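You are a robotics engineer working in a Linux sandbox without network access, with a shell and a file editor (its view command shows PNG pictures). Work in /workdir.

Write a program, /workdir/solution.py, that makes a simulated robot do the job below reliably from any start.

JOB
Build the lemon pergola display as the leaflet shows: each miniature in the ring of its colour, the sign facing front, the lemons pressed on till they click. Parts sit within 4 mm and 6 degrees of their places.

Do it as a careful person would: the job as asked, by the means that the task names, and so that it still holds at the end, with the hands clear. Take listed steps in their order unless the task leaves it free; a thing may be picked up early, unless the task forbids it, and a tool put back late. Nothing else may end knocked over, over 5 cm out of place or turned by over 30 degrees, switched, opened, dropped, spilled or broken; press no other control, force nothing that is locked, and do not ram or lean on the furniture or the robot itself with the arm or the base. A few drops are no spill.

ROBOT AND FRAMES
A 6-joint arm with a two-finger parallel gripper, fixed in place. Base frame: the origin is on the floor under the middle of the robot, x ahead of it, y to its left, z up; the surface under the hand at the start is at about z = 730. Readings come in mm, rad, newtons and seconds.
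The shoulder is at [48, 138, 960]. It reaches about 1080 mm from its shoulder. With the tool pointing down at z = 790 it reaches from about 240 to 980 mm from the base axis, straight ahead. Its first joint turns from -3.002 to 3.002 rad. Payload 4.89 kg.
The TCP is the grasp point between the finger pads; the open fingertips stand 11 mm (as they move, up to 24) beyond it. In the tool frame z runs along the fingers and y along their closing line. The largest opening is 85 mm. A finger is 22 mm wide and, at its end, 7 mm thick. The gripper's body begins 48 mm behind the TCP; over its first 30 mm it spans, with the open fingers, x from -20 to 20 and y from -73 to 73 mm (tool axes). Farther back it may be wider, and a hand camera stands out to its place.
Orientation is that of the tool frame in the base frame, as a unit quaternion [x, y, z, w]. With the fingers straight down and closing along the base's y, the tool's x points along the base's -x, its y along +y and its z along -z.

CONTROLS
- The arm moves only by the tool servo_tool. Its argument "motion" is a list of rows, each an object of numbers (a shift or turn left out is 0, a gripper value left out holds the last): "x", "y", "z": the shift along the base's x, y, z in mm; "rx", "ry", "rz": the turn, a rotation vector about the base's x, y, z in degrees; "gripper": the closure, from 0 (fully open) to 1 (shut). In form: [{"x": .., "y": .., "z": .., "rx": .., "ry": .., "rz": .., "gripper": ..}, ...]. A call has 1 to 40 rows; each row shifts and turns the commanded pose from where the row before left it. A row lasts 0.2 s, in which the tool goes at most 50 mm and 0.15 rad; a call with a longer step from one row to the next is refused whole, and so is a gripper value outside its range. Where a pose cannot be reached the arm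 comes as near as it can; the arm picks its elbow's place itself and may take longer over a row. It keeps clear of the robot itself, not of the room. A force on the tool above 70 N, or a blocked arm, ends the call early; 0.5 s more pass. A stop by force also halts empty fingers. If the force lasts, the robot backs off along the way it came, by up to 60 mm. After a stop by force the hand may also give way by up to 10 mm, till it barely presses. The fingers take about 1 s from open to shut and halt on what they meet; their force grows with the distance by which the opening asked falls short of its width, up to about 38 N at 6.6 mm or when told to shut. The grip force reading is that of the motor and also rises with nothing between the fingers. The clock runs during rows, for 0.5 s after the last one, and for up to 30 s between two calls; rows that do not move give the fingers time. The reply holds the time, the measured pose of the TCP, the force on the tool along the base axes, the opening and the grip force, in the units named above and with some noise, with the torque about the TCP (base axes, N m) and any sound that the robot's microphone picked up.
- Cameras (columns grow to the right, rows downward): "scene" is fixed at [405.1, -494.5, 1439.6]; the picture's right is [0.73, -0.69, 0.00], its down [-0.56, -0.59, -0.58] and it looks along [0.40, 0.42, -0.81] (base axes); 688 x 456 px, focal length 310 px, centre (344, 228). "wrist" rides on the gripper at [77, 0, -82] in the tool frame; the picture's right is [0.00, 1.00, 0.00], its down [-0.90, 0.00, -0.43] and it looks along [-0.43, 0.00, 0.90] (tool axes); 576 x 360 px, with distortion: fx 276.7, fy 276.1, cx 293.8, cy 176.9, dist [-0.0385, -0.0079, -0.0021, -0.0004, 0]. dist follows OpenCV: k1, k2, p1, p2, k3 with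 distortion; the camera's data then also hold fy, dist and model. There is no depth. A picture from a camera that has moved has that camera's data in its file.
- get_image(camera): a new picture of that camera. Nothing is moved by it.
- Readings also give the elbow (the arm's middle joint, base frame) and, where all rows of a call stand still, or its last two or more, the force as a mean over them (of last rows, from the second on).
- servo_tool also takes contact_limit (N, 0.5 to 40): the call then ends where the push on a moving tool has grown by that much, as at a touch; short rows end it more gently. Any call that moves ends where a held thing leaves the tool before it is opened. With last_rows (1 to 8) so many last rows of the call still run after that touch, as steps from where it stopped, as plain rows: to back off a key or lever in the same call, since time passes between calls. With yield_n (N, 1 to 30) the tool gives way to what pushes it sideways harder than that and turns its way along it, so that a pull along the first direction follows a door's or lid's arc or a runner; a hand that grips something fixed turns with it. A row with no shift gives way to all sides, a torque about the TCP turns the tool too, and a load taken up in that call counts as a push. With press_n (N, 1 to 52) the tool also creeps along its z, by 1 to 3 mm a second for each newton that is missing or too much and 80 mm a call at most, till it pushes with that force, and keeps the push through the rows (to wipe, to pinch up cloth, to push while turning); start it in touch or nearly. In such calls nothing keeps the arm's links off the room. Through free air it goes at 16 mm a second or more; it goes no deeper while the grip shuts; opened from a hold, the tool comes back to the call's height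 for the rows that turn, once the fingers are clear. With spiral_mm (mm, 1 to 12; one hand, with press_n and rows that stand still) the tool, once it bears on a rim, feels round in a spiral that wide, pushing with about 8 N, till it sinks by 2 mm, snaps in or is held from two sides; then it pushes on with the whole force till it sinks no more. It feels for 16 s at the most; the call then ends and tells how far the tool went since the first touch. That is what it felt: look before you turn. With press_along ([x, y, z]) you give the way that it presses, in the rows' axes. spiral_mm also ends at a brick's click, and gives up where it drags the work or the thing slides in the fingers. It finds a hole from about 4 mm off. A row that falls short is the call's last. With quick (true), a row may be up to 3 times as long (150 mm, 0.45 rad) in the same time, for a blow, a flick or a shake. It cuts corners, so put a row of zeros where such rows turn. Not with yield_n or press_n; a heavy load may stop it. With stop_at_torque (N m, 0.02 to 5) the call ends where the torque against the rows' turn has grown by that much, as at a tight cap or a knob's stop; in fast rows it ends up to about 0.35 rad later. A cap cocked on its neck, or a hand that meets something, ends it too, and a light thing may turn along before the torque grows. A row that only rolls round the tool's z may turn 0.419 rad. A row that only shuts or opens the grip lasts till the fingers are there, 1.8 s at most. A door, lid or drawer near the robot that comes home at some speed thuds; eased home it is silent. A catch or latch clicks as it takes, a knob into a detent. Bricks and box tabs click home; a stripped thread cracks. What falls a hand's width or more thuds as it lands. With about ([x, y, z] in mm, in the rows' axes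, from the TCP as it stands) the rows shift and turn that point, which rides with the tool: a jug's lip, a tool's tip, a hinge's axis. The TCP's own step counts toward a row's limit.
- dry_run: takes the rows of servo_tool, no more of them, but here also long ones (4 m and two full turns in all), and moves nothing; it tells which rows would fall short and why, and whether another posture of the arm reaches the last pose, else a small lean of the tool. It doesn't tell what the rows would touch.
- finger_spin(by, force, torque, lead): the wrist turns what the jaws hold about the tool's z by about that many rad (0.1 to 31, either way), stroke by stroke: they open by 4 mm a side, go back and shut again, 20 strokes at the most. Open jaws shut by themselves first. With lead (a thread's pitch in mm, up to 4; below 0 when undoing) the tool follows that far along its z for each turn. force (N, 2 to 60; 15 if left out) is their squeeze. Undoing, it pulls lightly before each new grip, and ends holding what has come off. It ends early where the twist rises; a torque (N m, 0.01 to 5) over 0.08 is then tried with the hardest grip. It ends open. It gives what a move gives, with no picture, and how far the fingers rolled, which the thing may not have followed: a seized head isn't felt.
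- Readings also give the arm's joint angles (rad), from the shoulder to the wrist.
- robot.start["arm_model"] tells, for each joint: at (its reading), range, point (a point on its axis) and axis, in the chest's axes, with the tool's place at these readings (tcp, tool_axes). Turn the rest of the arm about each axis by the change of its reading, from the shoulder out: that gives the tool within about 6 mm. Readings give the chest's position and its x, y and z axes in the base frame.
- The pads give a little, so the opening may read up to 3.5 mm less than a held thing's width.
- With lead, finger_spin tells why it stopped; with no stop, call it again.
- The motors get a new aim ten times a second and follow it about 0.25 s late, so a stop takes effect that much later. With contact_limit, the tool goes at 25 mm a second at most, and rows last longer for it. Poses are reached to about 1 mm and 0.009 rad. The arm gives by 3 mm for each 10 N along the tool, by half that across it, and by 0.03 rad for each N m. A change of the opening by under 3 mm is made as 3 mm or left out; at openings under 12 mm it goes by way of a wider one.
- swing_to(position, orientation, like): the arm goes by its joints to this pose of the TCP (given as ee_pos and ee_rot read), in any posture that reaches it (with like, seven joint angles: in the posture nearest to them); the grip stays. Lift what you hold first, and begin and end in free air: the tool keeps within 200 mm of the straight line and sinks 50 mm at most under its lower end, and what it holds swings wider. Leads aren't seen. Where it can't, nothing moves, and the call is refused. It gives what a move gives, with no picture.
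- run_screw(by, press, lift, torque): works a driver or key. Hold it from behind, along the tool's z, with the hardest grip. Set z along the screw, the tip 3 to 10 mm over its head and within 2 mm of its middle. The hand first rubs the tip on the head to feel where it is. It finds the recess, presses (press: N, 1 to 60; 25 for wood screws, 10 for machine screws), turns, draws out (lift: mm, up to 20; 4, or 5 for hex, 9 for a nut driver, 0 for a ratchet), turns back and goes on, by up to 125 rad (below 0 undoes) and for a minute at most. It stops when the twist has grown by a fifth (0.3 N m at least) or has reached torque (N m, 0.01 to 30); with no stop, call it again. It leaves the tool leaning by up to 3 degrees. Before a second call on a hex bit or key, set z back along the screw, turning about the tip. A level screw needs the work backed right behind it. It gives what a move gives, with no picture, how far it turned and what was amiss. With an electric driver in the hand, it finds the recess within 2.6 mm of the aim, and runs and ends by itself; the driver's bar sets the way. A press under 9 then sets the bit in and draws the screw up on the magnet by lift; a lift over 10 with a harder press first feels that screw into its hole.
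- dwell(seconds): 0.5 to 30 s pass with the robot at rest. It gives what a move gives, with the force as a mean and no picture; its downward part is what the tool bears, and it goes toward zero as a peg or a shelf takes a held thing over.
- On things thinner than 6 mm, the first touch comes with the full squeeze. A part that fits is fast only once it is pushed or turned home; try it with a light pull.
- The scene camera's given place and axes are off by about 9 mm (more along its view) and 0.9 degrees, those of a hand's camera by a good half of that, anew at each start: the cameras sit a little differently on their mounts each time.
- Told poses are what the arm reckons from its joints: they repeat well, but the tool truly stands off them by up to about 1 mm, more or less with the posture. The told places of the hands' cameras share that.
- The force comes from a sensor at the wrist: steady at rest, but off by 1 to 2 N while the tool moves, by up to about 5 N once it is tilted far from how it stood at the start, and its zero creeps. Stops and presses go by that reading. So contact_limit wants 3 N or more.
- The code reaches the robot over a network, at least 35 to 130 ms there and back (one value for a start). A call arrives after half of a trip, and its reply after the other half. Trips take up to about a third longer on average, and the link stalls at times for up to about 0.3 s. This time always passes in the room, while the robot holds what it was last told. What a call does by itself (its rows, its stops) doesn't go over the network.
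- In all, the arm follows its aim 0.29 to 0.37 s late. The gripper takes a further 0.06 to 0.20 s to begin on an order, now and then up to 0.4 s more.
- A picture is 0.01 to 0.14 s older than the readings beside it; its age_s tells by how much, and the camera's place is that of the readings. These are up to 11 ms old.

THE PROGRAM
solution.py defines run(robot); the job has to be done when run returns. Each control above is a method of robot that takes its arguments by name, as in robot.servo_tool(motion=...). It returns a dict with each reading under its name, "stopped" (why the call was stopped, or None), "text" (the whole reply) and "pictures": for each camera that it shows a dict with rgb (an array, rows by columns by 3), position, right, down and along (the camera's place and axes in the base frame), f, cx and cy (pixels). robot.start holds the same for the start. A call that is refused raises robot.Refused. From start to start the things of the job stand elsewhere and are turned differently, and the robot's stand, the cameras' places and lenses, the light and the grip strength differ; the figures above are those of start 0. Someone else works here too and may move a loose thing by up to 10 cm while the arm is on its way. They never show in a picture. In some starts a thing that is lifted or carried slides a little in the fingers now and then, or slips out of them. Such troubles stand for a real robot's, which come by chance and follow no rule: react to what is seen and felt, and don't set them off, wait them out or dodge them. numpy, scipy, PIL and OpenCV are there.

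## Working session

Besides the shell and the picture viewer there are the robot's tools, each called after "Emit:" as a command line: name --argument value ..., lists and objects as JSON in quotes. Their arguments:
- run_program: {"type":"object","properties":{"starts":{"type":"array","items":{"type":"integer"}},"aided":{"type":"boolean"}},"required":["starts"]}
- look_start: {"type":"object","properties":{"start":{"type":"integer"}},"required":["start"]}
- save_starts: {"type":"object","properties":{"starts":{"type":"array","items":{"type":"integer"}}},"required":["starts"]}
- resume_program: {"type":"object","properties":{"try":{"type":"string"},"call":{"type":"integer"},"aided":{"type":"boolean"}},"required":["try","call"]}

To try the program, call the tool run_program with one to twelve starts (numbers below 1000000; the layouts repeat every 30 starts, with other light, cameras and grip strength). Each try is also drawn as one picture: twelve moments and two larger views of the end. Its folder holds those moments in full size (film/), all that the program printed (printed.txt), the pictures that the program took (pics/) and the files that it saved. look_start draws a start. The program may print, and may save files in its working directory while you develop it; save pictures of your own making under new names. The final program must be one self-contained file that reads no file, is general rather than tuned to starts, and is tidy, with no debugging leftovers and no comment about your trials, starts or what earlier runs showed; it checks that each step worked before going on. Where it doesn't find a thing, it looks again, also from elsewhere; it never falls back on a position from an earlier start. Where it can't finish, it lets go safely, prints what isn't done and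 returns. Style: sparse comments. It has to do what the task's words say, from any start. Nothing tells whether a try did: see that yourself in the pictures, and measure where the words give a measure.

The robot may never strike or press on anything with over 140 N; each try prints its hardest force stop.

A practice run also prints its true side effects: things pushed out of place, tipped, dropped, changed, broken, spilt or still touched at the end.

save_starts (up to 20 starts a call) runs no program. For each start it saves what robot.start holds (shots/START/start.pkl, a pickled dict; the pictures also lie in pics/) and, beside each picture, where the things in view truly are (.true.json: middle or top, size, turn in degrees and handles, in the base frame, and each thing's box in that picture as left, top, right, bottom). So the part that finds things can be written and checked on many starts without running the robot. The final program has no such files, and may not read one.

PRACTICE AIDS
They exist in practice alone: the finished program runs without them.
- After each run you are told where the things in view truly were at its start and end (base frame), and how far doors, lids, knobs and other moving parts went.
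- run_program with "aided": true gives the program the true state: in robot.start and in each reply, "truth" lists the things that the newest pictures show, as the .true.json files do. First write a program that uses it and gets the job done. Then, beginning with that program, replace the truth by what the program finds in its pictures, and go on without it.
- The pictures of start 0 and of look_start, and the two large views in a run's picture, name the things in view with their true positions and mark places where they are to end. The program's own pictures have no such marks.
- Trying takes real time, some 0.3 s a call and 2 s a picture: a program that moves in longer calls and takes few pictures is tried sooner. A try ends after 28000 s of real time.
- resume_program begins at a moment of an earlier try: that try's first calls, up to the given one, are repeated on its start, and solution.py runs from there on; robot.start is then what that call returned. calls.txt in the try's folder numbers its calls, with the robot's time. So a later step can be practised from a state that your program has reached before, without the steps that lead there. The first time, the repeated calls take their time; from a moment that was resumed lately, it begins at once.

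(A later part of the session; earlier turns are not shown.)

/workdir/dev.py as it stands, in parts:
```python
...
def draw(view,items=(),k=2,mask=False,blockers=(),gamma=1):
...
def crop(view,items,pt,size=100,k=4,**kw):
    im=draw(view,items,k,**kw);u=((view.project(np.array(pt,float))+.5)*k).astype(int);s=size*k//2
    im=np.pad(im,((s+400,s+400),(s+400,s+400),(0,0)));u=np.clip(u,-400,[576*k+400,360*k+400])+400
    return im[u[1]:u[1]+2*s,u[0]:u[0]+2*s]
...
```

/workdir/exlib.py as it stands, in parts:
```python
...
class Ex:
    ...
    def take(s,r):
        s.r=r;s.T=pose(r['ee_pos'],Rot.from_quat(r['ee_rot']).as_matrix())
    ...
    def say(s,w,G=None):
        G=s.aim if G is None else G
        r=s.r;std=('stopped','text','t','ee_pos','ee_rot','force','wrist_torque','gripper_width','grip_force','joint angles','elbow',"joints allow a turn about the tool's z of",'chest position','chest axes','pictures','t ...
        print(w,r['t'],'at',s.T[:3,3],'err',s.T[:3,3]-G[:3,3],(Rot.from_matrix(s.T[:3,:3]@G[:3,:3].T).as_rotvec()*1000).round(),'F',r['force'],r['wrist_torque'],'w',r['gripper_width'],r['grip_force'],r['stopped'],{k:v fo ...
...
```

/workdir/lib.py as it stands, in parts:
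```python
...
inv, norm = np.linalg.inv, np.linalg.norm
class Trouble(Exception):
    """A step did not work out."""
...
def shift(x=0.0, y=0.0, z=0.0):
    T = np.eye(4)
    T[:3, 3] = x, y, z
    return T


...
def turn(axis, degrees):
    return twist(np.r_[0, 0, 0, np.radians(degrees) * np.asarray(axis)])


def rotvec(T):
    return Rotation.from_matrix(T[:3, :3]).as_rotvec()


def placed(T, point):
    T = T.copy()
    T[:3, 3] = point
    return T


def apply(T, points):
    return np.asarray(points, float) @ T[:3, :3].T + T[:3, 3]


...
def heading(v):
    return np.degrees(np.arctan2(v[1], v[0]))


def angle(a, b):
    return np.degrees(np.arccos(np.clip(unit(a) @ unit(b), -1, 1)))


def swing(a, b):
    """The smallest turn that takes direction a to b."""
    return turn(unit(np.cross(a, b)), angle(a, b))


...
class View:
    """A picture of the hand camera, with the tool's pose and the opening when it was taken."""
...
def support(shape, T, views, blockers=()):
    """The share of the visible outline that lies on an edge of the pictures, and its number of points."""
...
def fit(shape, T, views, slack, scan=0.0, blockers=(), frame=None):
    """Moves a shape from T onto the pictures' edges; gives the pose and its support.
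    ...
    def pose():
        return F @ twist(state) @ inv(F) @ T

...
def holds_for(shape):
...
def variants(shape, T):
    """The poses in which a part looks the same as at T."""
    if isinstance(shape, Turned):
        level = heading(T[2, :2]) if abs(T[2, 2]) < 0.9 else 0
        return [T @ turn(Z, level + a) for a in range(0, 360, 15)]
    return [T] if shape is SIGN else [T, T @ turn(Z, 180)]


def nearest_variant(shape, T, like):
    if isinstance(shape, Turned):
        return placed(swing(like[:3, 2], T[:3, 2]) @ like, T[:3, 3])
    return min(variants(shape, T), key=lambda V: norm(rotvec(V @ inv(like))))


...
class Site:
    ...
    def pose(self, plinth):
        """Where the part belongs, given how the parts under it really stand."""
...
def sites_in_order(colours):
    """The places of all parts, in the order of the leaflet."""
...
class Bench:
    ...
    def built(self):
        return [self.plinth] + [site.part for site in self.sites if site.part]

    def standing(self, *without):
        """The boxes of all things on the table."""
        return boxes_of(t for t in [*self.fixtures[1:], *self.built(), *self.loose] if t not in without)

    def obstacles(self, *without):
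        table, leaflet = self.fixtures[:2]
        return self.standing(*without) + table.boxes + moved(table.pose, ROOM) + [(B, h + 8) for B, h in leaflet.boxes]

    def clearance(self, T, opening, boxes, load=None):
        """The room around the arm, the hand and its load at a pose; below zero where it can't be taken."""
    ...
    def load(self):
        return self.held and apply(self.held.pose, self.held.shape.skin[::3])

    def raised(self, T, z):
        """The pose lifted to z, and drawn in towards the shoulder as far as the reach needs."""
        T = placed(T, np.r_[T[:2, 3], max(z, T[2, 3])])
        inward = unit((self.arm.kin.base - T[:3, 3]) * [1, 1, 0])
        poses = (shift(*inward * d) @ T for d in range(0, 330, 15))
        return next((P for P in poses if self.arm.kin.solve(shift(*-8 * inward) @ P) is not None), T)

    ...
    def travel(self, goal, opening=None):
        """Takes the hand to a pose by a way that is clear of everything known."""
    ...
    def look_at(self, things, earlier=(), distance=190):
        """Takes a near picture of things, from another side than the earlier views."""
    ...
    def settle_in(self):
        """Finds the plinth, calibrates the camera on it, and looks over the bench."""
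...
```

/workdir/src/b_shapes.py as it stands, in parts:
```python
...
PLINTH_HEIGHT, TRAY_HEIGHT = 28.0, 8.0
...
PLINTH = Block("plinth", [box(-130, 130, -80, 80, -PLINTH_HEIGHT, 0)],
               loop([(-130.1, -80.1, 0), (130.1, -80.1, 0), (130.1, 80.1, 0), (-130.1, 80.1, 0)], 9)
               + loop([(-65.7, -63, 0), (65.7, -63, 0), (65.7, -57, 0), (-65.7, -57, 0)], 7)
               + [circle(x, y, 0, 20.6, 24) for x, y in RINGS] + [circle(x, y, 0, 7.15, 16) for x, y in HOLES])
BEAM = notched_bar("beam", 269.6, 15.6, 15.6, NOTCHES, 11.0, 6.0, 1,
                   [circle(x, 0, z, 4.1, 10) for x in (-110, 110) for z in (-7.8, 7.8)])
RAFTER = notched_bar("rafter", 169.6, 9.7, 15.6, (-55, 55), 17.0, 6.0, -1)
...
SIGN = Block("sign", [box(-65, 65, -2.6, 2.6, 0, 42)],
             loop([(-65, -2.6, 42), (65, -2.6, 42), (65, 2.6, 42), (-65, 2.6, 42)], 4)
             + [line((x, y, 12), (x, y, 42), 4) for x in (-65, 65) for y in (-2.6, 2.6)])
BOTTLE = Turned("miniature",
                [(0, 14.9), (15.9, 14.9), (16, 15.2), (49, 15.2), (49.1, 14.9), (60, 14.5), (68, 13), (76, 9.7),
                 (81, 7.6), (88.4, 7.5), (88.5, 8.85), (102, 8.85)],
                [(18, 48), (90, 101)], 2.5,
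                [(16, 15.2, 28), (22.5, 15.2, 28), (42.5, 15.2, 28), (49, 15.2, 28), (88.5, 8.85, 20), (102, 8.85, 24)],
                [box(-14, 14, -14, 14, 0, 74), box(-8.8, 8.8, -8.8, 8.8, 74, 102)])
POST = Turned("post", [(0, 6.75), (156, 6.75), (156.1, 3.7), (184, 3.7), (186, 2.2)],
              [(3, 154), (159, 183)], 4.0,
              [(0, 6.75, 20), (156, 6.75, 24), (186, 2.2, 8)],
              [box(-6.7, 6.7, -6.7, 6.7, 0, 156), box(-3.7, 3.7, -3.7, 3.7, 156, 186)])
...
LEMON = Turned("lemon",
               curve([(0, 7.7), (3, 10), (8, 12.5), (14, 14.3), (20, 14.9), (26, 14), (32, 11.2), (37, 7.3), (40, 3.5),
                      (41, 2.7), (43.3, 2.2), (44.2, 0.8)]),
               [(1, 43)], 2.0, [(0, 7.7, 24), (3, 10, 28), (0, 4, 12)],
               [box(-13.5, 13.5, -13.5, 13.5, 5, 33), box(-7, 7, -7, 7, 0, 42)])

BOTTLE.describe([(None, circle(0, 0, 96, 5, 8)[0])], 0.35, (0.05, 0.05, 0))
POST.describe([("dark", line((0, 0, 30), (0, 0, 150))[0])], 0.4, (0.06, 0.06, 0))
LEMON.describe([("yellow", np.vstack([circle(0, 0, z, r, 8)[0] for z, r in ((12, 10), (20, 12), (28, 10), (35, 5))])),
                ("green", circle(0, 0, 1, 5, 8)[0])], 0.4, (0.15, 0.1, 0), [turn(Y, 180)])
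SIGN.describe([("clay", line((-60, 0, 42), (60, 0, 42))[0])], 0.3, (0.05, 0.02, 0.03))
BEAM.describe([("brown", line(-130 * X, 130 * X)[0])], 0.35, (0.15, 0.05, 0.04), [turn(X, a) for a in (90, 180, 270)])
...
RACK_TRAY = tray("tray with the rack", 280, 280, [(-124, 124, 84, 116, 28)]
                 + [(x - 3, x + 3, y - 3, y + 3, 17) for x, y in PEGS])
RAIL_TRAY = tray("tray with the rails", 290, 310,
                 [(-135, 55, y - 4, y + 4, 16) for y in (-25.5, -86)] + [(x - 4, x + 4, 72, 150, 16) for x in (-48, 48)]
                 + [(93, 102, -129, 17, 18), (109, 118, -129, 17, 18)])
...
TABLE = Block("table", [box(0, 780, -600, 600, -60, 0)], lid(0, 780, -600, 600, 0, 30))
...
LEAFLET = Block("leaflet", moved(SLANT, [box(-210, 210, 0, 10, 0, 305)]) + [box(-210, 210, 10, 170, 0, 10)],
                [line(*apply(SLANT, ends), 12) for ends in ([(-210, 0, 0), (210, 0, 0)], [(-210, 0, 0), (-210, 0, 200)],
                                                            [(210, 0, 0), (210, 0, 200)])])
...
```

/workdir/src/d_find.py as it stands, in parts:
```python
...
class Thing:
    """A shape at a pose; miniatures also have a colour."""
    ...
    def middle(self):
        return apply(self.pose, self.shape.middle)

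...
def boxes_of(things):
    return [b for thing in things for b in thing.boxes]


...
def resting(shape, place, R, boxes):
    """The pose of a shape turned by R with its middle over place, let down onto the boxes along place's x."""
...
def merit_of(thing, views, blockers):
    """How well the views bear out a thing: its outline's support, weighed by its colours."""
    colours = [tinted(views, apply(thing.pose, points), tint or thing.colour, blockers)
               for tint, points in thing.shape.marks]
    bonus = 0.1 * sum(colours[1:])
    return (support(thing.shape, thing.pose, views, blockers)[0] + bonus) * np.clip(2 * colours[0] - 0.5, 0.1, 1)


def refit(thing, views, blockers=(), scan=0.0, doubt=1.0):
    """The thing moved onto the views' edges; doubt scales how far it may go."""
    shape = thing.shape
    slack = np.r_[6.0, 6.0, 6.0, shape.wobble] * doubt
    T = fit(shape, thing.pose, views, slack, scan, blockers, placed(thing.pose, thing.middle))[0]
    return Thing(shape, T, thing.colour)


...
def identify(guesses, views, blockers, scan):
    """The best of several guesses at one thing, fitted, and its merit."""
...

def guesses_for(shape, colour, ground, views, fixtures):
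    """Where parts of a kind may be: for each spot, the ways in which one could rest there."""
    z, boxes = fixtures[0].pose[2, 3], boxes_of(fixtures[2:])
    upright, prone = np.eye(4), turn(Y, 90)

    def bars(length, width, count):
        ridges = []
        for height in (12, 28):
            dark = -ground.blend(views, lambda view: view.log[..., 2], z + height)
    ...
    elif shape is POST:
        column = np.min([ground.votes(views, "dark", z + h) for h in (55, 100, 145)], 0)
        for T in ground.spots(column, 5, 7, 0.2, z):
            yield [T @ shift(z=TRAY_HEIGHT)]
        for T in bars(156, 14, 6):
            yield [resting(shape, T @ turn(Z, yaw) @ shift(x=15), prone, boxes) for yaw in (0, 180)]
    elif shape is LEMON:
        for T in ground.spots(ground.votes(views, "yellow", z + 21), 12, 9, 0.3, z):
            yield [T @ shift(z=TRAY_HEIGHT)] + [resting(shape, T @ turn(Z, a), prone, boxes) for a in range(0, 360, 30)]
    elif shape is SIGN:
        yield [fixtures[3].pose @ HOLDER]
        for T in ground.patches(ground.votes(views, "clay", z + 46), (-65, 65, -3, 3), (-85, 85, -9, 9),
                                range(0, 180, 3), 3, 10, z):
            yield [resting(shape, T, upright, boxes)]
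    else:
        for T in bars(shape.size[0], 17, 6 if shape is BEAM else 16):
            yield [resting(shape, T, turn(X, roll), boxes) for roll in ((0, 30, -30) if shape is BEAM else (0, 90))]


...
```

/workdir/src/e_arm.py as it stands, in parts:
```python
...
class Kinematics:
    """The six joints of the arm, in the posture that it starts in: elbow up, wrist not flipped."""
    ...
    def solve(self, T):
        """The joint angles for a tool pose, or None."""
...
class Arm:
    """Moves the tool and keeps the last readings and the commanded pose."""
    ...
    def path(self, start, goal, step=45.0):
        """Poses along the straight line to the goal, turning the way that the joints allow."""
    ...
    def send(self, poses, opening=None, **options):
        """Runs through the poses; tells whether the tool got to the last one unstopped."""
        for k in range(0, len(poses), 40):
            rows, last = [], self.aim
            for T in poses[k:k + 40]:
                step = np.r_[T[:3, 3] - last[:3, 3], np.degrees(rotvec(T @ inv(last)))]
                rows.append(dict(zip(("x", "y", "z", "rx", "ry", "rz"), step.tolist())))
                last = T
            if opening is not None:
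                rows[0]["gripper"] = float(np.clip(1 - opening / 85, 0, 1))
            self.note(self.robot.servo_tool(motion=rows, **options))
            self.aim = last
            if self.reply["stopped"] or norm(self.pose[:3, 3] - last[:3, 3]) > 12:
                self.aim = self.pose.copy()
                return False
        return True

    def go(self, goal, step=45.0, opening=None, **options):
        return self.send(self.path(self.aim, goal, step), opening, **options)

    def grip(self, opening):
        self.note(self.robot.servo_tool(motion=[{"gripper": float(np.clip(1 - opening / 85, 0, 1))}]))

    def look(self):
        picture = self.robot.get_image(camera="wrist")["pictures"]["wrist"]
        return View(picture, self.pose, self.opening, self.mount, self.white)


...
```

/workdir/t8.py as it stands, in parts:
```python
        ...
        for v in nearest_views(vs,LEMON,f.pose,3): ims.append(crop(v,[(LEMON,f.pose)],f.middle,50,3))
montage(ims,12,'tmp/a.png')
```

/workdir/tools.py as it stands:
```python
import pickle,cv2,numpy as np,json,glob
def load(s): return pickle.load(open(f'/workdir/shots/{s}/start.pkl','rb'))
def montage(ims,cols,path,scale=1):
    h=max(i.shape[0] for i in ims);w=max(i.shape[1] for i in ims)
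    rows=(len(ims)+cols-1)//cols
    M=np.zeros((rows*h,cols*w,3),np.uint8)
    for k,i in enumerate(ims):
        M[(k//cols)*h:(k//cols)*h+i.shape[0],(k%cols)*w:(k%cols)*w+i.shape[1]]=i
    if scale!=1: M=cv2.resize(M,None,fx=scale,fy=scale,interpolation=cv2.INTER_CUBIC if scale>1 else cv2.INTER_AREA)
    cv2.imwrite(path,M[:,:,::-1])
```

```bash
cd /workdir; python3 - <<'E'
s=open('src/d_find.py').read()
s=s.replace('''    slack = np.r_[6.0, 6.0, 6.0, shape.wobble] * doubt
''','''    prone = isinstance(shape, Turned) and thing.pose[2, 2] < 0.9
    slack = np.r_[6.0, 6.0, 6.0, (0.15, 0.1, 0) if prone else shape.wobble] * doubt
''')
s=s.replace('''def guesses_for(''','''def ways_to_rest(shape, place, boxes):
    """The poses in which a beam, a rafter or a lemon may rest at a place."""
    if shape is LEMON:
        return [place @ shift(z=TRAY_HEIGHT)] + [resting(shape, place @ turn(Z, yaw), turn(Y, 90), boxes)
                                                 for yaw in range(0, 360, 30)]
    return [resting(shape, place, turn(X, roll), boxes) for roll in {BEAM: (0, 30, -30), RAFTER: (0, 90)}.get(shape, ())]


def guesses_for(''')
s=s.replace("            yield [T @ shift(z=TRAY_HEIGHT)] + [resting(shape, T @ turn(Z, a), prone, boxes) for a in range(0, 360, 30)]\n","            yield ways_to_rest(shape, T, boxes)\n")
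s=s.replace("            yield [resting(shape, T, turn(X, roll), boxes) for roll in ((0, 30, -30) if shape is BEAM else (0, 90))]\n","            yield ways_to_rest(shape, T, boxes)\n")
open('src/d_find.py','w').write(s)
s=open('src/b_shapes.py').read()
s=s.replace("0.35, (0.05, 0.05, 0))","0.35, (0.004, 0.004, 0))").replace("0.4, (0.15, 0.1, 0), [turn","0.4, (0.08, 0.08, 0), [turn").replace("0.3, (0.05, 0.02, 0.03))","0.3, (0.02, 0.005, 0.02))")
open('src/b_shapes.py','w').write(s)
s=open('src/e_arm.py').read()
a=s.index("            self.note(self.robot.servo_tool(motion=rows");b=s.index("    def go(self")
s=s[:a]+'''            self.note(self.robot.servo_tool(motion=rows, **options))
            if self.reply["stopped"] or norm(self.pose[:3, 3] - last[:3, 3]) > 12:
                way = [self.aim] + poses[k:k + 40]
                way = [placed(b, p) for a, b in zip(way, way[1:]) for p in np.linspace(a[:3, 3], b[:3, 3], 30)]
                on_line = min(way, key=lambda T: norm((T - self.pose)[:3, 3]))
                self.aim = on_line if "row's line" in self.reply["text"] else self.pose.copy()
                note('STOP', self.reply["stopped"], self.reply["force"])  # DEV
                return False
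            self.aim = last
        return True

'''+s[b:]
open('src/e_arm.py','w').write(s)
E
cat > src/h_build.py <<'E'
# ---------------------------------------------------------------- building

class Builder(Bench):
    """Picks the parts and puts them in their places."""

    def inspect(self, thing):
        """Looks at a loose part from two sides and updates its pose; gives the views."""
        views = [self.look_at([thing])]
        views.append(self.look_at([thing], views))
        z, blockers = self.fixtures[0].pose[2, 3], self.standing(thing)
        place = shift(*thing.middle[:2], z) @ turn(Z, heading(thing.pose[:, 2 if thing.shape is LEMON else 0]))
        rivals = [Thing(thing.shape, T) for T in ways_to_rest(thing.shape, place, boxes_of(self.fixtures[2:]))]
        seen, merit = identify([thing] + rivals, views, blockers, 7.0)
        note('inspect', thing, seen.middle, seen.middle - thing.middle, 'tilt', angle(seen.pose[:3, 2], Z), 'merit', merit, things=[seen], views=views)  # DEV
        if merit < thing.shape.likely:
            raise Trouble(f"the {thing} is not where it was")
        thing.pose = seen.pose
        return views

    def best_pose(self, poses, hold, boxes, rise, bound):
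        """The cheapest of the tool poses at which the hand can come, grip and leave: (cost, pose)."""
        options, now = [], self.arm.kin.solve(self.arm.aim)
        for T in poses:
            q = self.arm.kin.solve(T)
            ends = (T @ shift(z=-BACK), shift(z=rise) @ T)
            if q is not None and all(self.arm.kin.solve(P) is not None for P in ends):
                wrist = 0.1 * abs(q[5]) + (0 if now is None else 0.05 * abs(q[5] - now[5]))
                options.append(((angle(T[:3, 2], -Z) / 30) ** 2 + wrist + 3 * (abs(q[5]) > 2.85), T))
        best = (bound, None)
        for cost, T in sorted(options, key=lambda o: o[0]):
            if cost >= best[0]:
                break
            room = np.inf if self.clearance(T, hold.opening, boxes) > 0.7 else 0
            for P in (shift(z=6) @ T, T @ shift(z=-25), T @ shift(z=-BACK), shift(z=rise / 2) @ T, shift(z=rise) @ T):
                if room > 1:
                    room = min(room, self.clearance(P, hold.opening, boxes))
            if room > 1 and cost + max(0, 16 / room - 2) < best[0]:
                best = cost + max(0, 16 / room - 2), T
        return best

    def plan(self, thing, goals, sink, holds=None):
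        """The best way to take a part to one of the goals: (cost, hold, pose to pick, pose to place), or None."""
        boxes, best, bound = self.obstacles(thing), None, 30.0
        starts = variants(thing.shape, thing.pose)
        for hold in holds or holds_for(thing.shape):
            if hold.cost >= bound:
                break
            first, pick = self.best_pose([T @ hold.tool for T in starts], hold, boxes, LIFT, bound - hold.cost)
            if pick is not None:
                second, place = self.best_pose([T @ hold.tool for T in goals], hold, boxes, sink + 15,
                                               bound - hold.cost - first)
                if place is not None:
                    bound = hold.cost + first + second
                    best = bound, hold, pick, place
        return best

    def pick(self, thing, hold, T, views):
        self.arm.grip(hold.opening)
        self.travel(T @ shift(z=-BACK))
        view, blockers = self.look(), self.standing(thing)
        seen = refit(thing, views + [view], blockers, doubt=0.3)
        merit = merit_of(seen, [view], blockers)
        note('hover', seen.middle - thing.middle, 'merit', merit, things=[seen], views=[view])  # DEV
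        if merit < 0.7 * thing.shape.likely:
            raise Trouble(f"the {thing} is not where it was")
        T, thing.pose = seen.pose @ inv(thing.pose) @ T, seen.pose
        if not self.arm.send(self.arm.path(self.arm.aim, T @ shift(z=8 - BACK), 8)
                             + self.arm.path(T @ shift(z=8 - BACK), T, 5), contact_limit=6):
            self.arm.go(T @ shift(z=-BACK), 10)
            raise Trouble(f"the fingers met something on their way to the {thing}")
        note('at part', self.arm.error())  # DEV
        self.arm.grip(0)
        note('shut', self.arm.opening, self.arm.reply["force"], self.arm.error())  # DEV
        if not -4.5 < self.arm.opening - hold.width < 2.5:
            self.arm.grip(max(hold.opening, self.arm.opening + 8))
            self.arm.go(T @ shift(z=-BACK), 10)
            raise Trouble(f"the fingers did not close on the {thing}")
        self.loose.remove(thing)
        self.held, self.hold = Thing(thing.shape, between_pads(thing.shape, inv(self.arm.pose) @ thing.pose), thing.colour), hold
        if not self.arm.go(shift(z=LIFT) @ T, 5, contact_limit=15):
            raise Trouble(f"the {thing} did not come away")
        note('lifted', self.arm.opening, self.arm.reply["force"])  # DEV

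    def in_hand(self):
        """The held part, in the base frame."""
        return Thing(self.held.shape, self.arm.pose @ self.held.pose, self.held.colour)

    def sight(self, site=None, scan=6.0):
        """Takes a picture and finds in it how the part sits in the fingers and where the display stands."""
        if self.arm.opening < self.hold.width - 5:
            raise Trouble(f"the {self.held} has slipped out")
        view, part = self.look(), self.in_hand()
        pads = self.arm.pose @ shift(z=15)
        T, merit = fit(part.shape, part.pose, [view], (3, 0.3, 3, 0.006, 0.05, 0.006), scan, self.standing(), pads)
        note('in hand', (inv(pads) @ T @ inv(part.pose) @ pads)[:3, 3], np.degrees(rotvec(inv(pads) @ T @ inv(part.pose) @ pads)), 'merit', merit, things=[Thing(part.shape, T)], views=[view])  # DEV
        self.held.pose = inv(self.arm.pose) @ T
        self.track([view], self.in_hand().boxes)
        for under in site.on if site else ():
            blockers = self.standing(under.part) + self.in_hand().boxes
            seen = refit(under.part, [view], blockers, doubt=0.1)
            note('  under', seen.middle - under.part.middle, support(seen.shape, seen.pose, [view], blockers), things=[seen], views=[view])  # DEV
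            under.part.pose = seen.pose

    def track(self, views, blockers=()):
        """Follows the plinth, and the parts on it, in views that show it."""
        blockers = self.standing(self.plinth) + list(blockers)
        T, merit = fit(PLINTH, self.plinth.pose, views, (3, 3, 1, 0, 0, 0.02), 5, blockers)
        note('  plinth', (T - self.plinth.pose)[:3, 3], heading(T[:, 0]) - heading(self.plinth.pose[:, 0]), support(PLINTH, T, views, blockers), things=[Thing(PLINTH, T)], views=views)  # DEV
        if merit < 0.45:
            raise Trouble("the plinth is not where it was")
        change = T @ inv(self.plinth.pose)
        for thing in self.built():
            thing.pose = change @ thing.pose

    def target(self, site):
        """The tool pose that puts the held part in its place."""
        goal = nearest_variant(site.shape, site.pose(self.plinth.pose), self.in_hand().pose)
        return goal @ inv(self.held.pose)

    def put(self, site, place):
        """Carries the held part over its place and lets it down into it."""
        top = max(apply(t.pose, t.shape.skin)[:, 2].max() for t in self.built())
        self.travel(self.raised(place, place[2, 3] + top + 20 - apply(place, self.load())[:, 2].min()))
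        self.sight(site, 10)
        self.travel(shift(z=site.sink + 16) @ self.target(site))
        for attempt in range(4):
            self.arm.go(shift(z=site.sink + 6) @ self.target(site), 2.5, contact_limit=5)
            note('low hover', self.arm.error())  # DEV
            self.sight(site, 4)
            T = self.target(site)
            entry = shift(z=site.sink + 3) @ T
            self.arm.send(self.arm.path(self.arm.aim, entry, 1.5) + self.arm.path(entry, shift(z=-4) @ T, 1.5), contact_limit=5)
            high = self.arm.pose[2, 3] - T[2, 3]
            note('lowered', 'high', high, self.arm.error(), self.arm.reply["force"], self.arm.reply["wrist_torque"])  # DEV
            if high < site.sink - 3:
                return
            self.arm.go(shift(z=site.sink + 16) @ T, 4)
        raise Trouble(f"the {self.held} does not go in")

    def release(self):
        """Opens the fingers and draws them back; gives the part as it was let go."""
        part = self.in_hand()
        self.arm.grip(self.hold.opening)
        self.held = None
        self.arm.go(self.arm.aim @ shift(z=-BACK), 10)
        return part

    def confirm(self, site):
        """Checks that the part stands in its place."""
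        part = site.part
        views = [self.look()]
        views.append(self.look_at([part], views))
        self.track(views)
        blockers = self.standing(part)
        seen = refit(part, views, blockers, 5.0)
        part.pose = seen.pose
        nominal = nearest_variant(site.shape, self.plinth.pose @ site.plan, part.pose)
        off = inv(self.plinth.pose)[:3, :3] @ (part.middle - apply(nominal, site.shape.middle))
        note('confirm', site, off, np.degrees(rotvec(part.pose @ inv(nominal))), merit_of(part, views, blockers), things=[part], views=views)  # DEV

    def choose(self, site):
        """The loose part for a site that is best to take."""
        goals = variants(site.shape, site.pose(self.plinth.pose))
        things = [t for t in self.loose if (t.shape, t.colour) == (site.shape, site.colour)]
        if not things:
            raise Trouble(f"no {Thing(site.shape, None, site.colour)} is to be seen")
        plans = [(self.plan(thing, goals, site.sink), thing) for thing in things]
        return min(plans, key=lambda p: p[0][0] if p[0] else np.inf)[1]

    def fill(self, site):
        thing = self.choose(site)
        views = self.inspect(thing)
        plan = self.plan(thing, variants(site.shape, site.pose(self.plinth.pose)), site.sink)
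        if plan is None:
            raise Trouble(f"the {thing} can't be taken")
        _, hold, pick, place = plan
        note('plan', plan[0], 'tilts', angle(pick[:3, 2], -Z), angle(place[:3, 2], -Z), 'open', hold.opening, hold.tool[:3, 3])  # DEV
        self.pick(thing, hold, pick, views)
        self.put(site, place)
        if site.shape is LEMON:
            self.press_on(site)
        site.part = self.release()
        self.confirm(site)

    def press_on(self, site):
        for force in (15, 30, 50):
            clicks = self.arm.clicks
            self.arm.send([self.arm.aim] * 8, press_n=force, press_along=[0, 0, -1])
            note('press', force, self.arm.pose[2, 3] - self.target(site)[2, 3], self.arm.error(), self.arm.reply["force"], self.arm.reply["text"][-260:])  # DEV
            if self.arm.clicks > clicks:
                break
        self.arm.send([self.arm.aim] * 8, press_n=2, press_along=[0, 0, -1])
        self.arm.aim = self.arm.pose.copy()

    def build(self):
        for site in self.sites:
            checkpoint(self)  # DEV
            if not site.part:
                self.fill(site)


BACK, LIFT = 65.0, 40.0


def between_pads(shape, T):
    """A part's pose in the tool frame, once the closing pads have centred it and turned it flat against them."""
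    if isinstance(shape, Turned):
        R = swing(T[:3, 2], T[:3, 2] * [1, 0, 1])
    else:
        face = T[:3, 1 + np.abs(T[1, 1:3]).argmax()]
        R = swing(face, Y * np.sign(face[1]))
    T = shift(z=15) @ R @ shift(z=-15) @ T
    return shift(y=-apply(T, shape.middle)[1]) @ T


def run(robot):
    builder = Builder(robot)
    builder.settle_in()
    builder.build()
E
cat > src/z_dev.py <<'E'


# ------- dev harness
import pickle, time, traceback, os
LOG = []
class Proxy:
    def __init__(self, robot, calls=0):
        self.r, self.start, self.Refused, self.calls = robot, robot.start, robot.Refused, calls
    def __getattr__(self, name):
        f = getattr(self.r, name)
        def call(**k):
            out = f(**k); self.calls += 1
            if 't' in out: NOW[0] = out['t']
            for l in out['text'].split('\n'):
                if any(w in l for w in ('sound', 'heard', 'click', 'thud')) and name != 'get_image': note('SOUND', l)
            return out
        return call
NOW = [0.0]; ROBOT = [None]
def fmt(x):
    if isinstance(x, (float, np.floating)): return f'{x:.2f}'
    if isinstance(x, (np.ndarray, list, tuple)): return '[' + ' '.join(f'{v:.1f}' if isinstance(v, (float, np.floating)) and not isinstance(x, tuple) else fmt(v) for v in x) + ']'
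    return str(x)
def note(*a, things=(), views=()):
    text = f'{ROBOT[0].calls:4d} {NOW[0]:6.1f} ' + ' '.join(fmt(x) for x in a)
    open('log.txt', 'a').write(text + '\n')
    if views: LOG.append((text, [(t.shape.name, t.pose.copy(), t.colour) for t in things], [v.call for v in views]))
SHOTS = {}
def _look(self):
    picture = self.robot.get_image(camera="wrist")["pictures"]["wrist"]
    v = View(picture, self.pose, self.opening, self.mount, self.white); v.call = self.robot.calls
    SHOTS[v.call] = ({k: x for k, x in picture.items() if k != 'rgb'}, self.pose.copy(), self.opening)
    return v
Arm.look = _look
Arm.error = lambda self: ((self.pose - self.aim)[:3, 3], 1000 * rotvec(self.pose @ inv(self.aim)))
SH = {s.name: s for s in (PLINTH, BEAM, RAFTER, SIGN, BOTTLE, POST, LEMON, TABLE, LEAFLET, RACK_TRAY, RAIL_TRAY)}
def pack(t): return t and (t.shape.name, t.pose.copy(), t.colour)
def unpack(t): return t and Thing(SH[t[0]], t[1], t[2])
CK = {}
def checkpoint(b):
    CK[ROBOT[0].calls] = dict(fixtures=[pack(t) for t in b.fixtures], loose=[pack(t) for t in b.loose], plinth=pack(b.plinth), parts=[pack(s.part) for s in b.sites],
        colours=[s.colour for s in b.sites[:5]], mount=b.arm.mount, white=b.arm.white, aim=b.arm.aim.copy(), model=b.arm.kin.__dict__.copy(), last=(b.arm.pose.copy(), b.arm.opening))
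    note('--- checkpoint', sum(bool(s.part) for s in b.sites), 'cpu', time.process_time()); dump(b)
def dump(b):
    pickle.dump(dict(log=LOG, shots=SHOTS, ck=CK, mount=b.arm.mount, white=b.arm.white), open('dump.pkl', 'wb'))
def restore(b, c):
    b.fixtures = tuple(map(unpack, c['fixtures'])); b.loose = list(map(unpack, c['loose'])); b.plinth = unpack(c['plinth'])
    b.sites = sites_in_order(c['colours'])
    for s, p in zip(b.sites, c['parts']): s.part = unpack(p)
    b.arm.mount, b.arm.white, b.arm.aim = c['mount'], c['white'], c['aim']
_run = run
def run(robot):
    ROBOT[0] = robot = Proxy(robot)
    builders = []
    init, settle = Builder.__init__, Builder.settle_in
    def _init(self, r):
        if RESUME:
            c = pickle.load(open(f'/workdir/runs/{RESUME[0]}/dump.pkl', 'rb'))['ck'][RESUME[1]]
            Kinematics.__init__ = lambda k, s: k.__dict__.update(c['model'])
            if 'ee_pos' not in r.start:
                r.start = dict(r.start, ee_pos=c['last'][0][:3, 3], ee_rot=Rotation.from_matrix(c['last'][0][:3, :3]).as_quat(), gripper_width=c['last'][1])
            def _settle(self):
                restore(self, c); robot.calls = RESUME[1]; self.look()
            Builder.settle_in = _settle
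        init(self, r); builders.append(self)
    Builder.__init__ = _init
    try:
        _run(robot)
    except Exception:
        note(traceback.format_exc()); print(traceback.format_exc()[-600:])
    finally:
        Builder.__init__, Builder.settle_in = init, settle
        if builders: dump(builders[0])
    print('calls', robot.calls, 'cpu', round(time.process_time()))
E
cat > mk.py <<'E'
"""mk.py [final | RUN CALL]"""
import sys,glob,re
lib=''.join(open(f).read() for f in sorted(glob.glob('/workdir/src/[a-y]_*.py')))
if sys.argv[1:]==['final']:
    out=''.join(l for l in lib.splitlines(True) if '# DEV' not in l)
else:
    res=(sys.argv[1],int(sys.argv[2])) if len(sys.argv)>2 else None
    out=lib+open('/workdir/src/z_dev.py').read()+f'RESUME = {res!r}\n'
compile(out,'solution.py','exec');open('/workdir/solution.py','w').write(out);print(len(out.splitlines()),'lines')
E
cat >> dev.py <<'E'
import lib as _lib
def _note(*a,**k): pass
_lib.note=_note
class Run:
    def __init__(s,name):
        s.dir=(glob.glob(f'/workdir/runs/{name}*')or[name])[0];s.d=pickle.load(open(s.dir+'/dump.pkl','rb'));s.log=s.d['log'];s.cache={}
    def view(s,c):
        if c not in s.cache:
            p,T,w=s.d['shots'][c];f=sorted(glob.glob(f'{s.dir}/pics/*_wrist.png'),key=lambda f:int(f.split('/')[-1].split('_')[0]))
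            ks=sorted(s.d['shots']);f=f[len(f)-len(ks)+ks.index(c)] if not glob.glob(f'{s.dir}/pics/{c:03d}_wrist.png') else f'{s.dir}/pics/{c:03d}_wrist.png'
            s.cache[c]=View(dict(p,rgb=np.ascontiguousarray(cv2.imread(f)[...,::-1])),T,w,s.d['mount'],s.d['white']);s.cache[c].call=c
        return s.cache[c]
    def entries(s,key,name=None,lo=0,hi=1e9):
        for text,ths,calls in s.log:
            if key in text and lo<=int(text.split()[0])<=hi and (name is None or ths[0][0]==name): yield text,[Thing(SH[n],T,c) for n,T,c in ths],[s.view(c) for c in calls]
    def builder(s,call):
        c=s.d['ck'][call];b=Builder.__new__(Builder);b.arm=Arm.__new__(Arm);b.arm.kin=Kinematics.__new__(Kinematics);b.arm.kin.__dict__.update(c['model'])
        u=lambda t:t and Thing(SH[t[0]],t[1],t[2])
        b.fixtures=tuple(map(u,c['fixtures']));b.loose=list(map(u,c['loose']));b.plinth=u(c['plinth']);b.sites=sites_in_order(c['colours'])
        for x,p in zip(b.sites,c['parts']): x.part=u(p)
        b.arm.aim=b.arm.pose=c['aim'];b.arm.opening=85;b.held=None;b.view=s.view(max(k for k in s.d['shots'] if k<=call+1));return b
E
python3 mk.py
```

```text
1578 lines
```

Emit:
run_program --starts '[2]'

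```text
start 2: the program ran to its end; ended at 120 s after 62 calls; force stops 0; side effects: pg melon is still touched; picture: runs/007_start2/film.png
truly, at the start (base frame, mm): tiled pergola plinth middle [692.0, -116.0, 744.0], turned -89.0 degrees; chestnut post middle [820.0, 324.0, 831.0], turned -90.0 degrees; chestnut post middle [820.0, 256.0, 831.0], turned -90.0 degrees; chestnut post middle [820.0, 188.0, 831.0], turned -90.0 degrees; chestnut post middle [820.0, 120.0, 831.0], turned -90.0 degrees; notched beam middle [901.0, -457.0, 744.0], turned -117.0 degrees; notched beam middle [803.0, -415.0, 754.0], turned -90.0 degrees; pergola rafter middle [662.0, -299.0, 754.0], turned -90.0 degrees; pergola rafter middle [662.0, -349.0, 754.0], turned -90.0 degrees; pergola rafter middle [662.0, -399.0, 754.0], turned -90.0 degrees; pergola rafter middle [661.0, -449.0, 754.0], turned -90.0 degrees; lemon display miniature middle [725.0, 165.0, 789.0], turned -77.0 degrees; melon display miniature middle [725.0, 336.0, 789.0], turned -110.0 degrees; pistachio display miniature middle [725.0, 108.0, 789.0], turned -66.0 degrees; aniseed display miniature middle [738.0, 222.0, 789.0], turned -157.0 degrees; berry display miniature middle [725.0, 279.0, 789.0], turned -99.0 degrees
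truly, at the end (base frame, mm): tiled pergola plinth middle [692.0, -116.0, 744.0], turned -89.0 degrees; chestnut post middle [820.0, 324.0, 831.0], turned -90.0 degrees; chestnut post middle [820.0, 256.0, 831.0], turned -90.0 degrees; chestnut post middle [820.0, 188.0, 831.0], turned -90.0 degrees; chestnut post middle [820.0, 120.0, 831.0], turned -90.0 degrees; notched beam middle [901.0, -457.0, 744.0], turned -117.0 degrees; notched beam middle [803.0, -415.0, 754.0], turned -90.0 degrees; pergola rafter middle [662.0, -299.0, 754.0], turned -90.0 degrees; pergola rafter middle [662.0, -349.0, 754.0], turned -90.0 degrees; pergola rafter middle [662.0, -399.0, 754.0], turned -90.0 degrees; pergola rafter middle [661.0, -449.0, 754.0], turned -90.0 degrees; lemon display miniature middle [695.0, -32.0, 806.0], turned -91.0 degrees; melon display miniature middle [695.0, -74.0, 929.0], turned -81.0 degrees; pistachio display miniature middle [725.0, 108.0, 789.0], turned -66.0 degrees; aniseed display miniature middle [738.0, 222.0, 789.0], turned -157.0 degrees; berry display miniature middle [725.0, 279.0, 789.0], turned -99.0 degrees
   _run(robot)
    ~~~~^^^^^^^
  File "solution.py", line 1504, in run
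    builder.build()
    ~~~~~~~~~~~~~^^
  File "solution.py", line 1484, in build
    self.fill(site)
    ~~~~~~~~~^^^^^^
  File "solution.py", line 1464, in fill
    self.put(site, place)
    ~~~~~~~~^^^^^^^^^^^^^
  File "solution.py", line 1410, in put
    self.travel(shift(z=site.sink + 16) @ self.target(site))
    ~~~~~~~~~~~^^^^^^^^^^^^^^^^^^^^^^^^^^^^^^^^^^^^^^^^^^^^^
  File "solution.py", line 1167, in travel
    raise Trouble("there is no clear way for the arm")
<run_path>.Trouble: there is no clear way for the arm

calls 62 cpu 29
```

```bash
cd /workdir; cut -c1-200 runs/007_start2/log.txt | head -40; cat > show.py <<'E'
from dev import *
import sys
r=Run(sys.argv[1]);lo,hi=int(sys.argv[2]),int(sys.argv[3]);k=float(sys.argv[4]) if len(sys.argv)>4 else 1
by={}
for text,ths,vs in r.entries('',None,lo,hi):
    for v in vs: by.setdefault(v.call,{}).update({(t.shape.name,tuple((t.middle/40).round())):(t.shape,t.pose) for t in ths})
ims=[]
for c in sorted(by):
    im=draw(r.view(c),list(by[c].values()),2);cv2.putText(im,str(c),(5,40),0,1.4,(255,255,0),3);ims.append(im)
montage(ims,min(len(ims),int(3/k)) or 1,'tmp/a.png',k/2)
E
python3 show.py 007 30 62
```

```text
  29   32.0 settled [0.9 -1.5 -7.5] [692.2 -116.3 758.1] -88.86 20 [yellow orange green blue red]
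  29   32.0 --- checkpoint 0 cpu 27.36
  33   67.5 inspect yellow miniature [725.4 164.9 789.0] [0.4 0.0 -0.8] tilt 0.11 merit 0.53
  33   67.5 plan 0.22 tilts 0.11 0.00 open 32 [-0.0 0.0 105.7]
  36   73.0 hover [0.0 -0.0 -0.1] merit 0.49
  37   76.6 at part [[-1.2 -1.7 -0.5] [-0.8 1.9 -2.0]]
  38   78.0 shut 17.70 [0.4 -0.5 -0.2] [[-1.3 -1.8 -0.5] [-2.8 1.9 -2.0]]
  39   80.2 lifted 17.70 [0.2 -0.8 -1.3]
  41   84.1 in hand [-0.1 0.2 0.7] [-0.4 3.9 0.0] merit 0.55
  41   84.1   plinth [-0.0 0.1 -0.1] 0.00 [0.95 286]
  43   86.6 low hover [[-1.6 -1.8 -0.7] [0.8 -3.5 0.1]]
  44   86.6 in hand [0.5 -0.0 -0.9] [-0.2 -4.4 -0.0] merit 0.67
  44   86.6   plinth [-0.1 0.0 0.2] -0.01 [0.95 291]
  45   89.3 STOP stopped in row 10: the force on the tool changed by as much as was asked; the commanded pose now lies on the row's line, as far along as the tool got [-0.9 -0.3 0.6]
  45   89.3 lowered high 4.47 [[-1.4 -1.5 -0.0] [4.2 -10.5 -0.4]] [-0.9 -0.3 0.6] [0.1 -0.1 0.0]
  50   95.3   plinth [-0.0 -0.1 -0.2] -0.04 [0.94 450]
  50   95.3 confirm yellow miniature at (-86, 5) on the plinth [1.3 -0.8 4.6] [0.4 -0.6 0.0] 0.65
  50   95.3 --- checkpoint 1 cpu 28.53
  54  101.9 inspect orange miniature [725.7 336.0 788.9] [0.7 0.2 -1.0] tilt 0.57 merit 0.59
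  54  101.9 plan 0.19 tilts 0.57 0.00 open 32 [-0.0 0.0 105.7]
  57  107.0 hover [-0.1 -0.0 -0.2] merit 0.55
  58  110.5 at part [[-1.9 -1.7 0.7] [0.2 6.0 -3.1]]
  59  111.8 shut 17.70 [-0.3 -1.2 0.4] [[-1.9 -1.7 0.8] [0.2 6.0 -3.1]]
  60  114.0 lifted 17.70 [-0.6 -1.3 -1.4]
  62  119.7 in hand [0.9 0.1 -0.7] [-0.1 -0.8 -0.0] merit 0.65
  62  119.7   plinth [0.3 -0.0 0.2] 0.06 [0.95 236]
  62  119.7 Traceback (most recent call last):
  File "solution.py", line 1571, in run
    _run(robot)
    ~~~~^^^^^^^
  File "solution.py", line 1504, in run
    builder.build()
    ~~~~~~~~~~~~~^^
  File "solution.py", line 1484, in build
    self.fill(site)
    ~~~~~~~~~^^^^^^
  File "solution.py", line 1464, in fill
    self.put(site, place)
    ~~~~~~~~^^^^^^^^^^^^^
  File "solution.py", line 1410, in put
```

View /workdir/tmp/a.png

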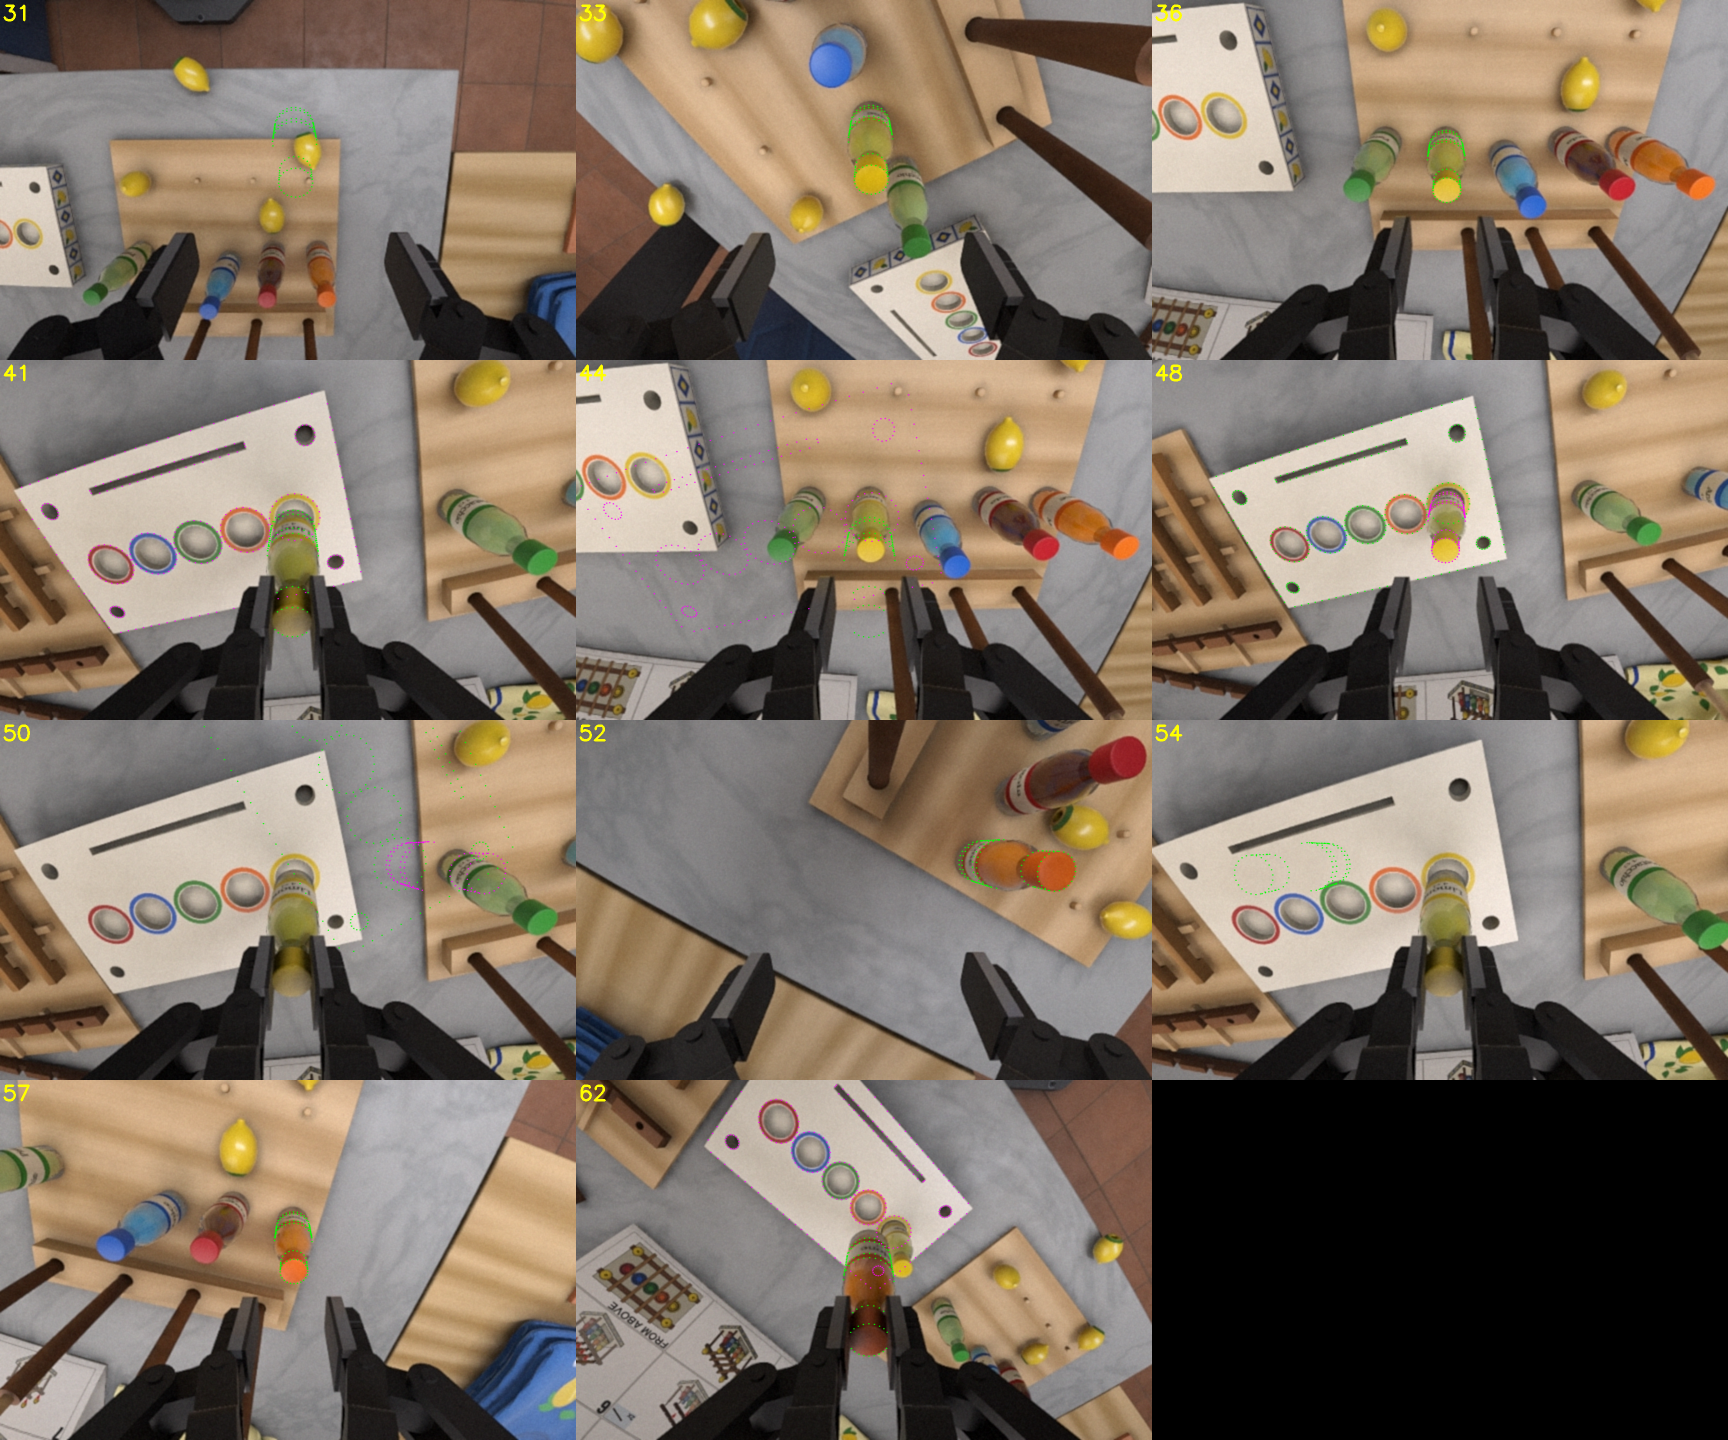

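```bash
cd /workdir; python3 - <<'E'
s=open('dev.py').read()
s=s.replace(""" if not glob.glob(f'{s.dir}/pics/{c:03d}_wrist.png') else f'{s.dir}/pics/{c:03d}_wrist.png'""","")
open('dev.py','w').write(s)
E
cat > t8.py <<'E'
from dev import *
r=Run('007');ims=[]
for key in ('in hand','inspect','confirm'):
  for text,ths,vs in r.entries(key):
    t=ths[0];v=vs[-1]
    if len(ims)<5: ims.append(crop(v,[(t.shape,t.pose)],apply(t.pose,(0,0,60)),170 if key=='in hand' else 113.4,4 if key=='in hand' else 6,gamma=.7)[:,160:-160])
montage(ims,5,'tmp/a.png')
E
python3 t8.py
```

```text
Traceback (most recent call last):
  File "/workdir/t8.py", line 6, in <module>
    if len(ims)<5: ims.append(crop(v,[(t.shape,t.pose)],apply(t.pose,(0,0,60)),170 if key=='in hand' else 113.4,4 if key=='in hand' else 6,gamma=.7)[:,160:-160])
                              ~~~~^^^^^^^^^^^^^^^^^^^^^^^^^^^^^^^^^^^^^^^^^^^^^^^^^^^^^^^^^^^^^^^^^^^^^^^^^^^^^^^^^^^^^^^^^^^^^^^^^^^^^^^^^^^^^^^^^^
  File "/workdir/dev.py", line 26, in crop
    im=np.pad(im,((s+400,s+400),(s+400,s+400),(0,0)));u=np.clip(u,-400,[576*k+400,360*k+400])+400
TypeError: `pad_width` must be of integral type.
```

```bash
cd /workdir; sed -i 's/113.4/114/' t8.py; python3 t8.py
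```

```text
(no output)
```

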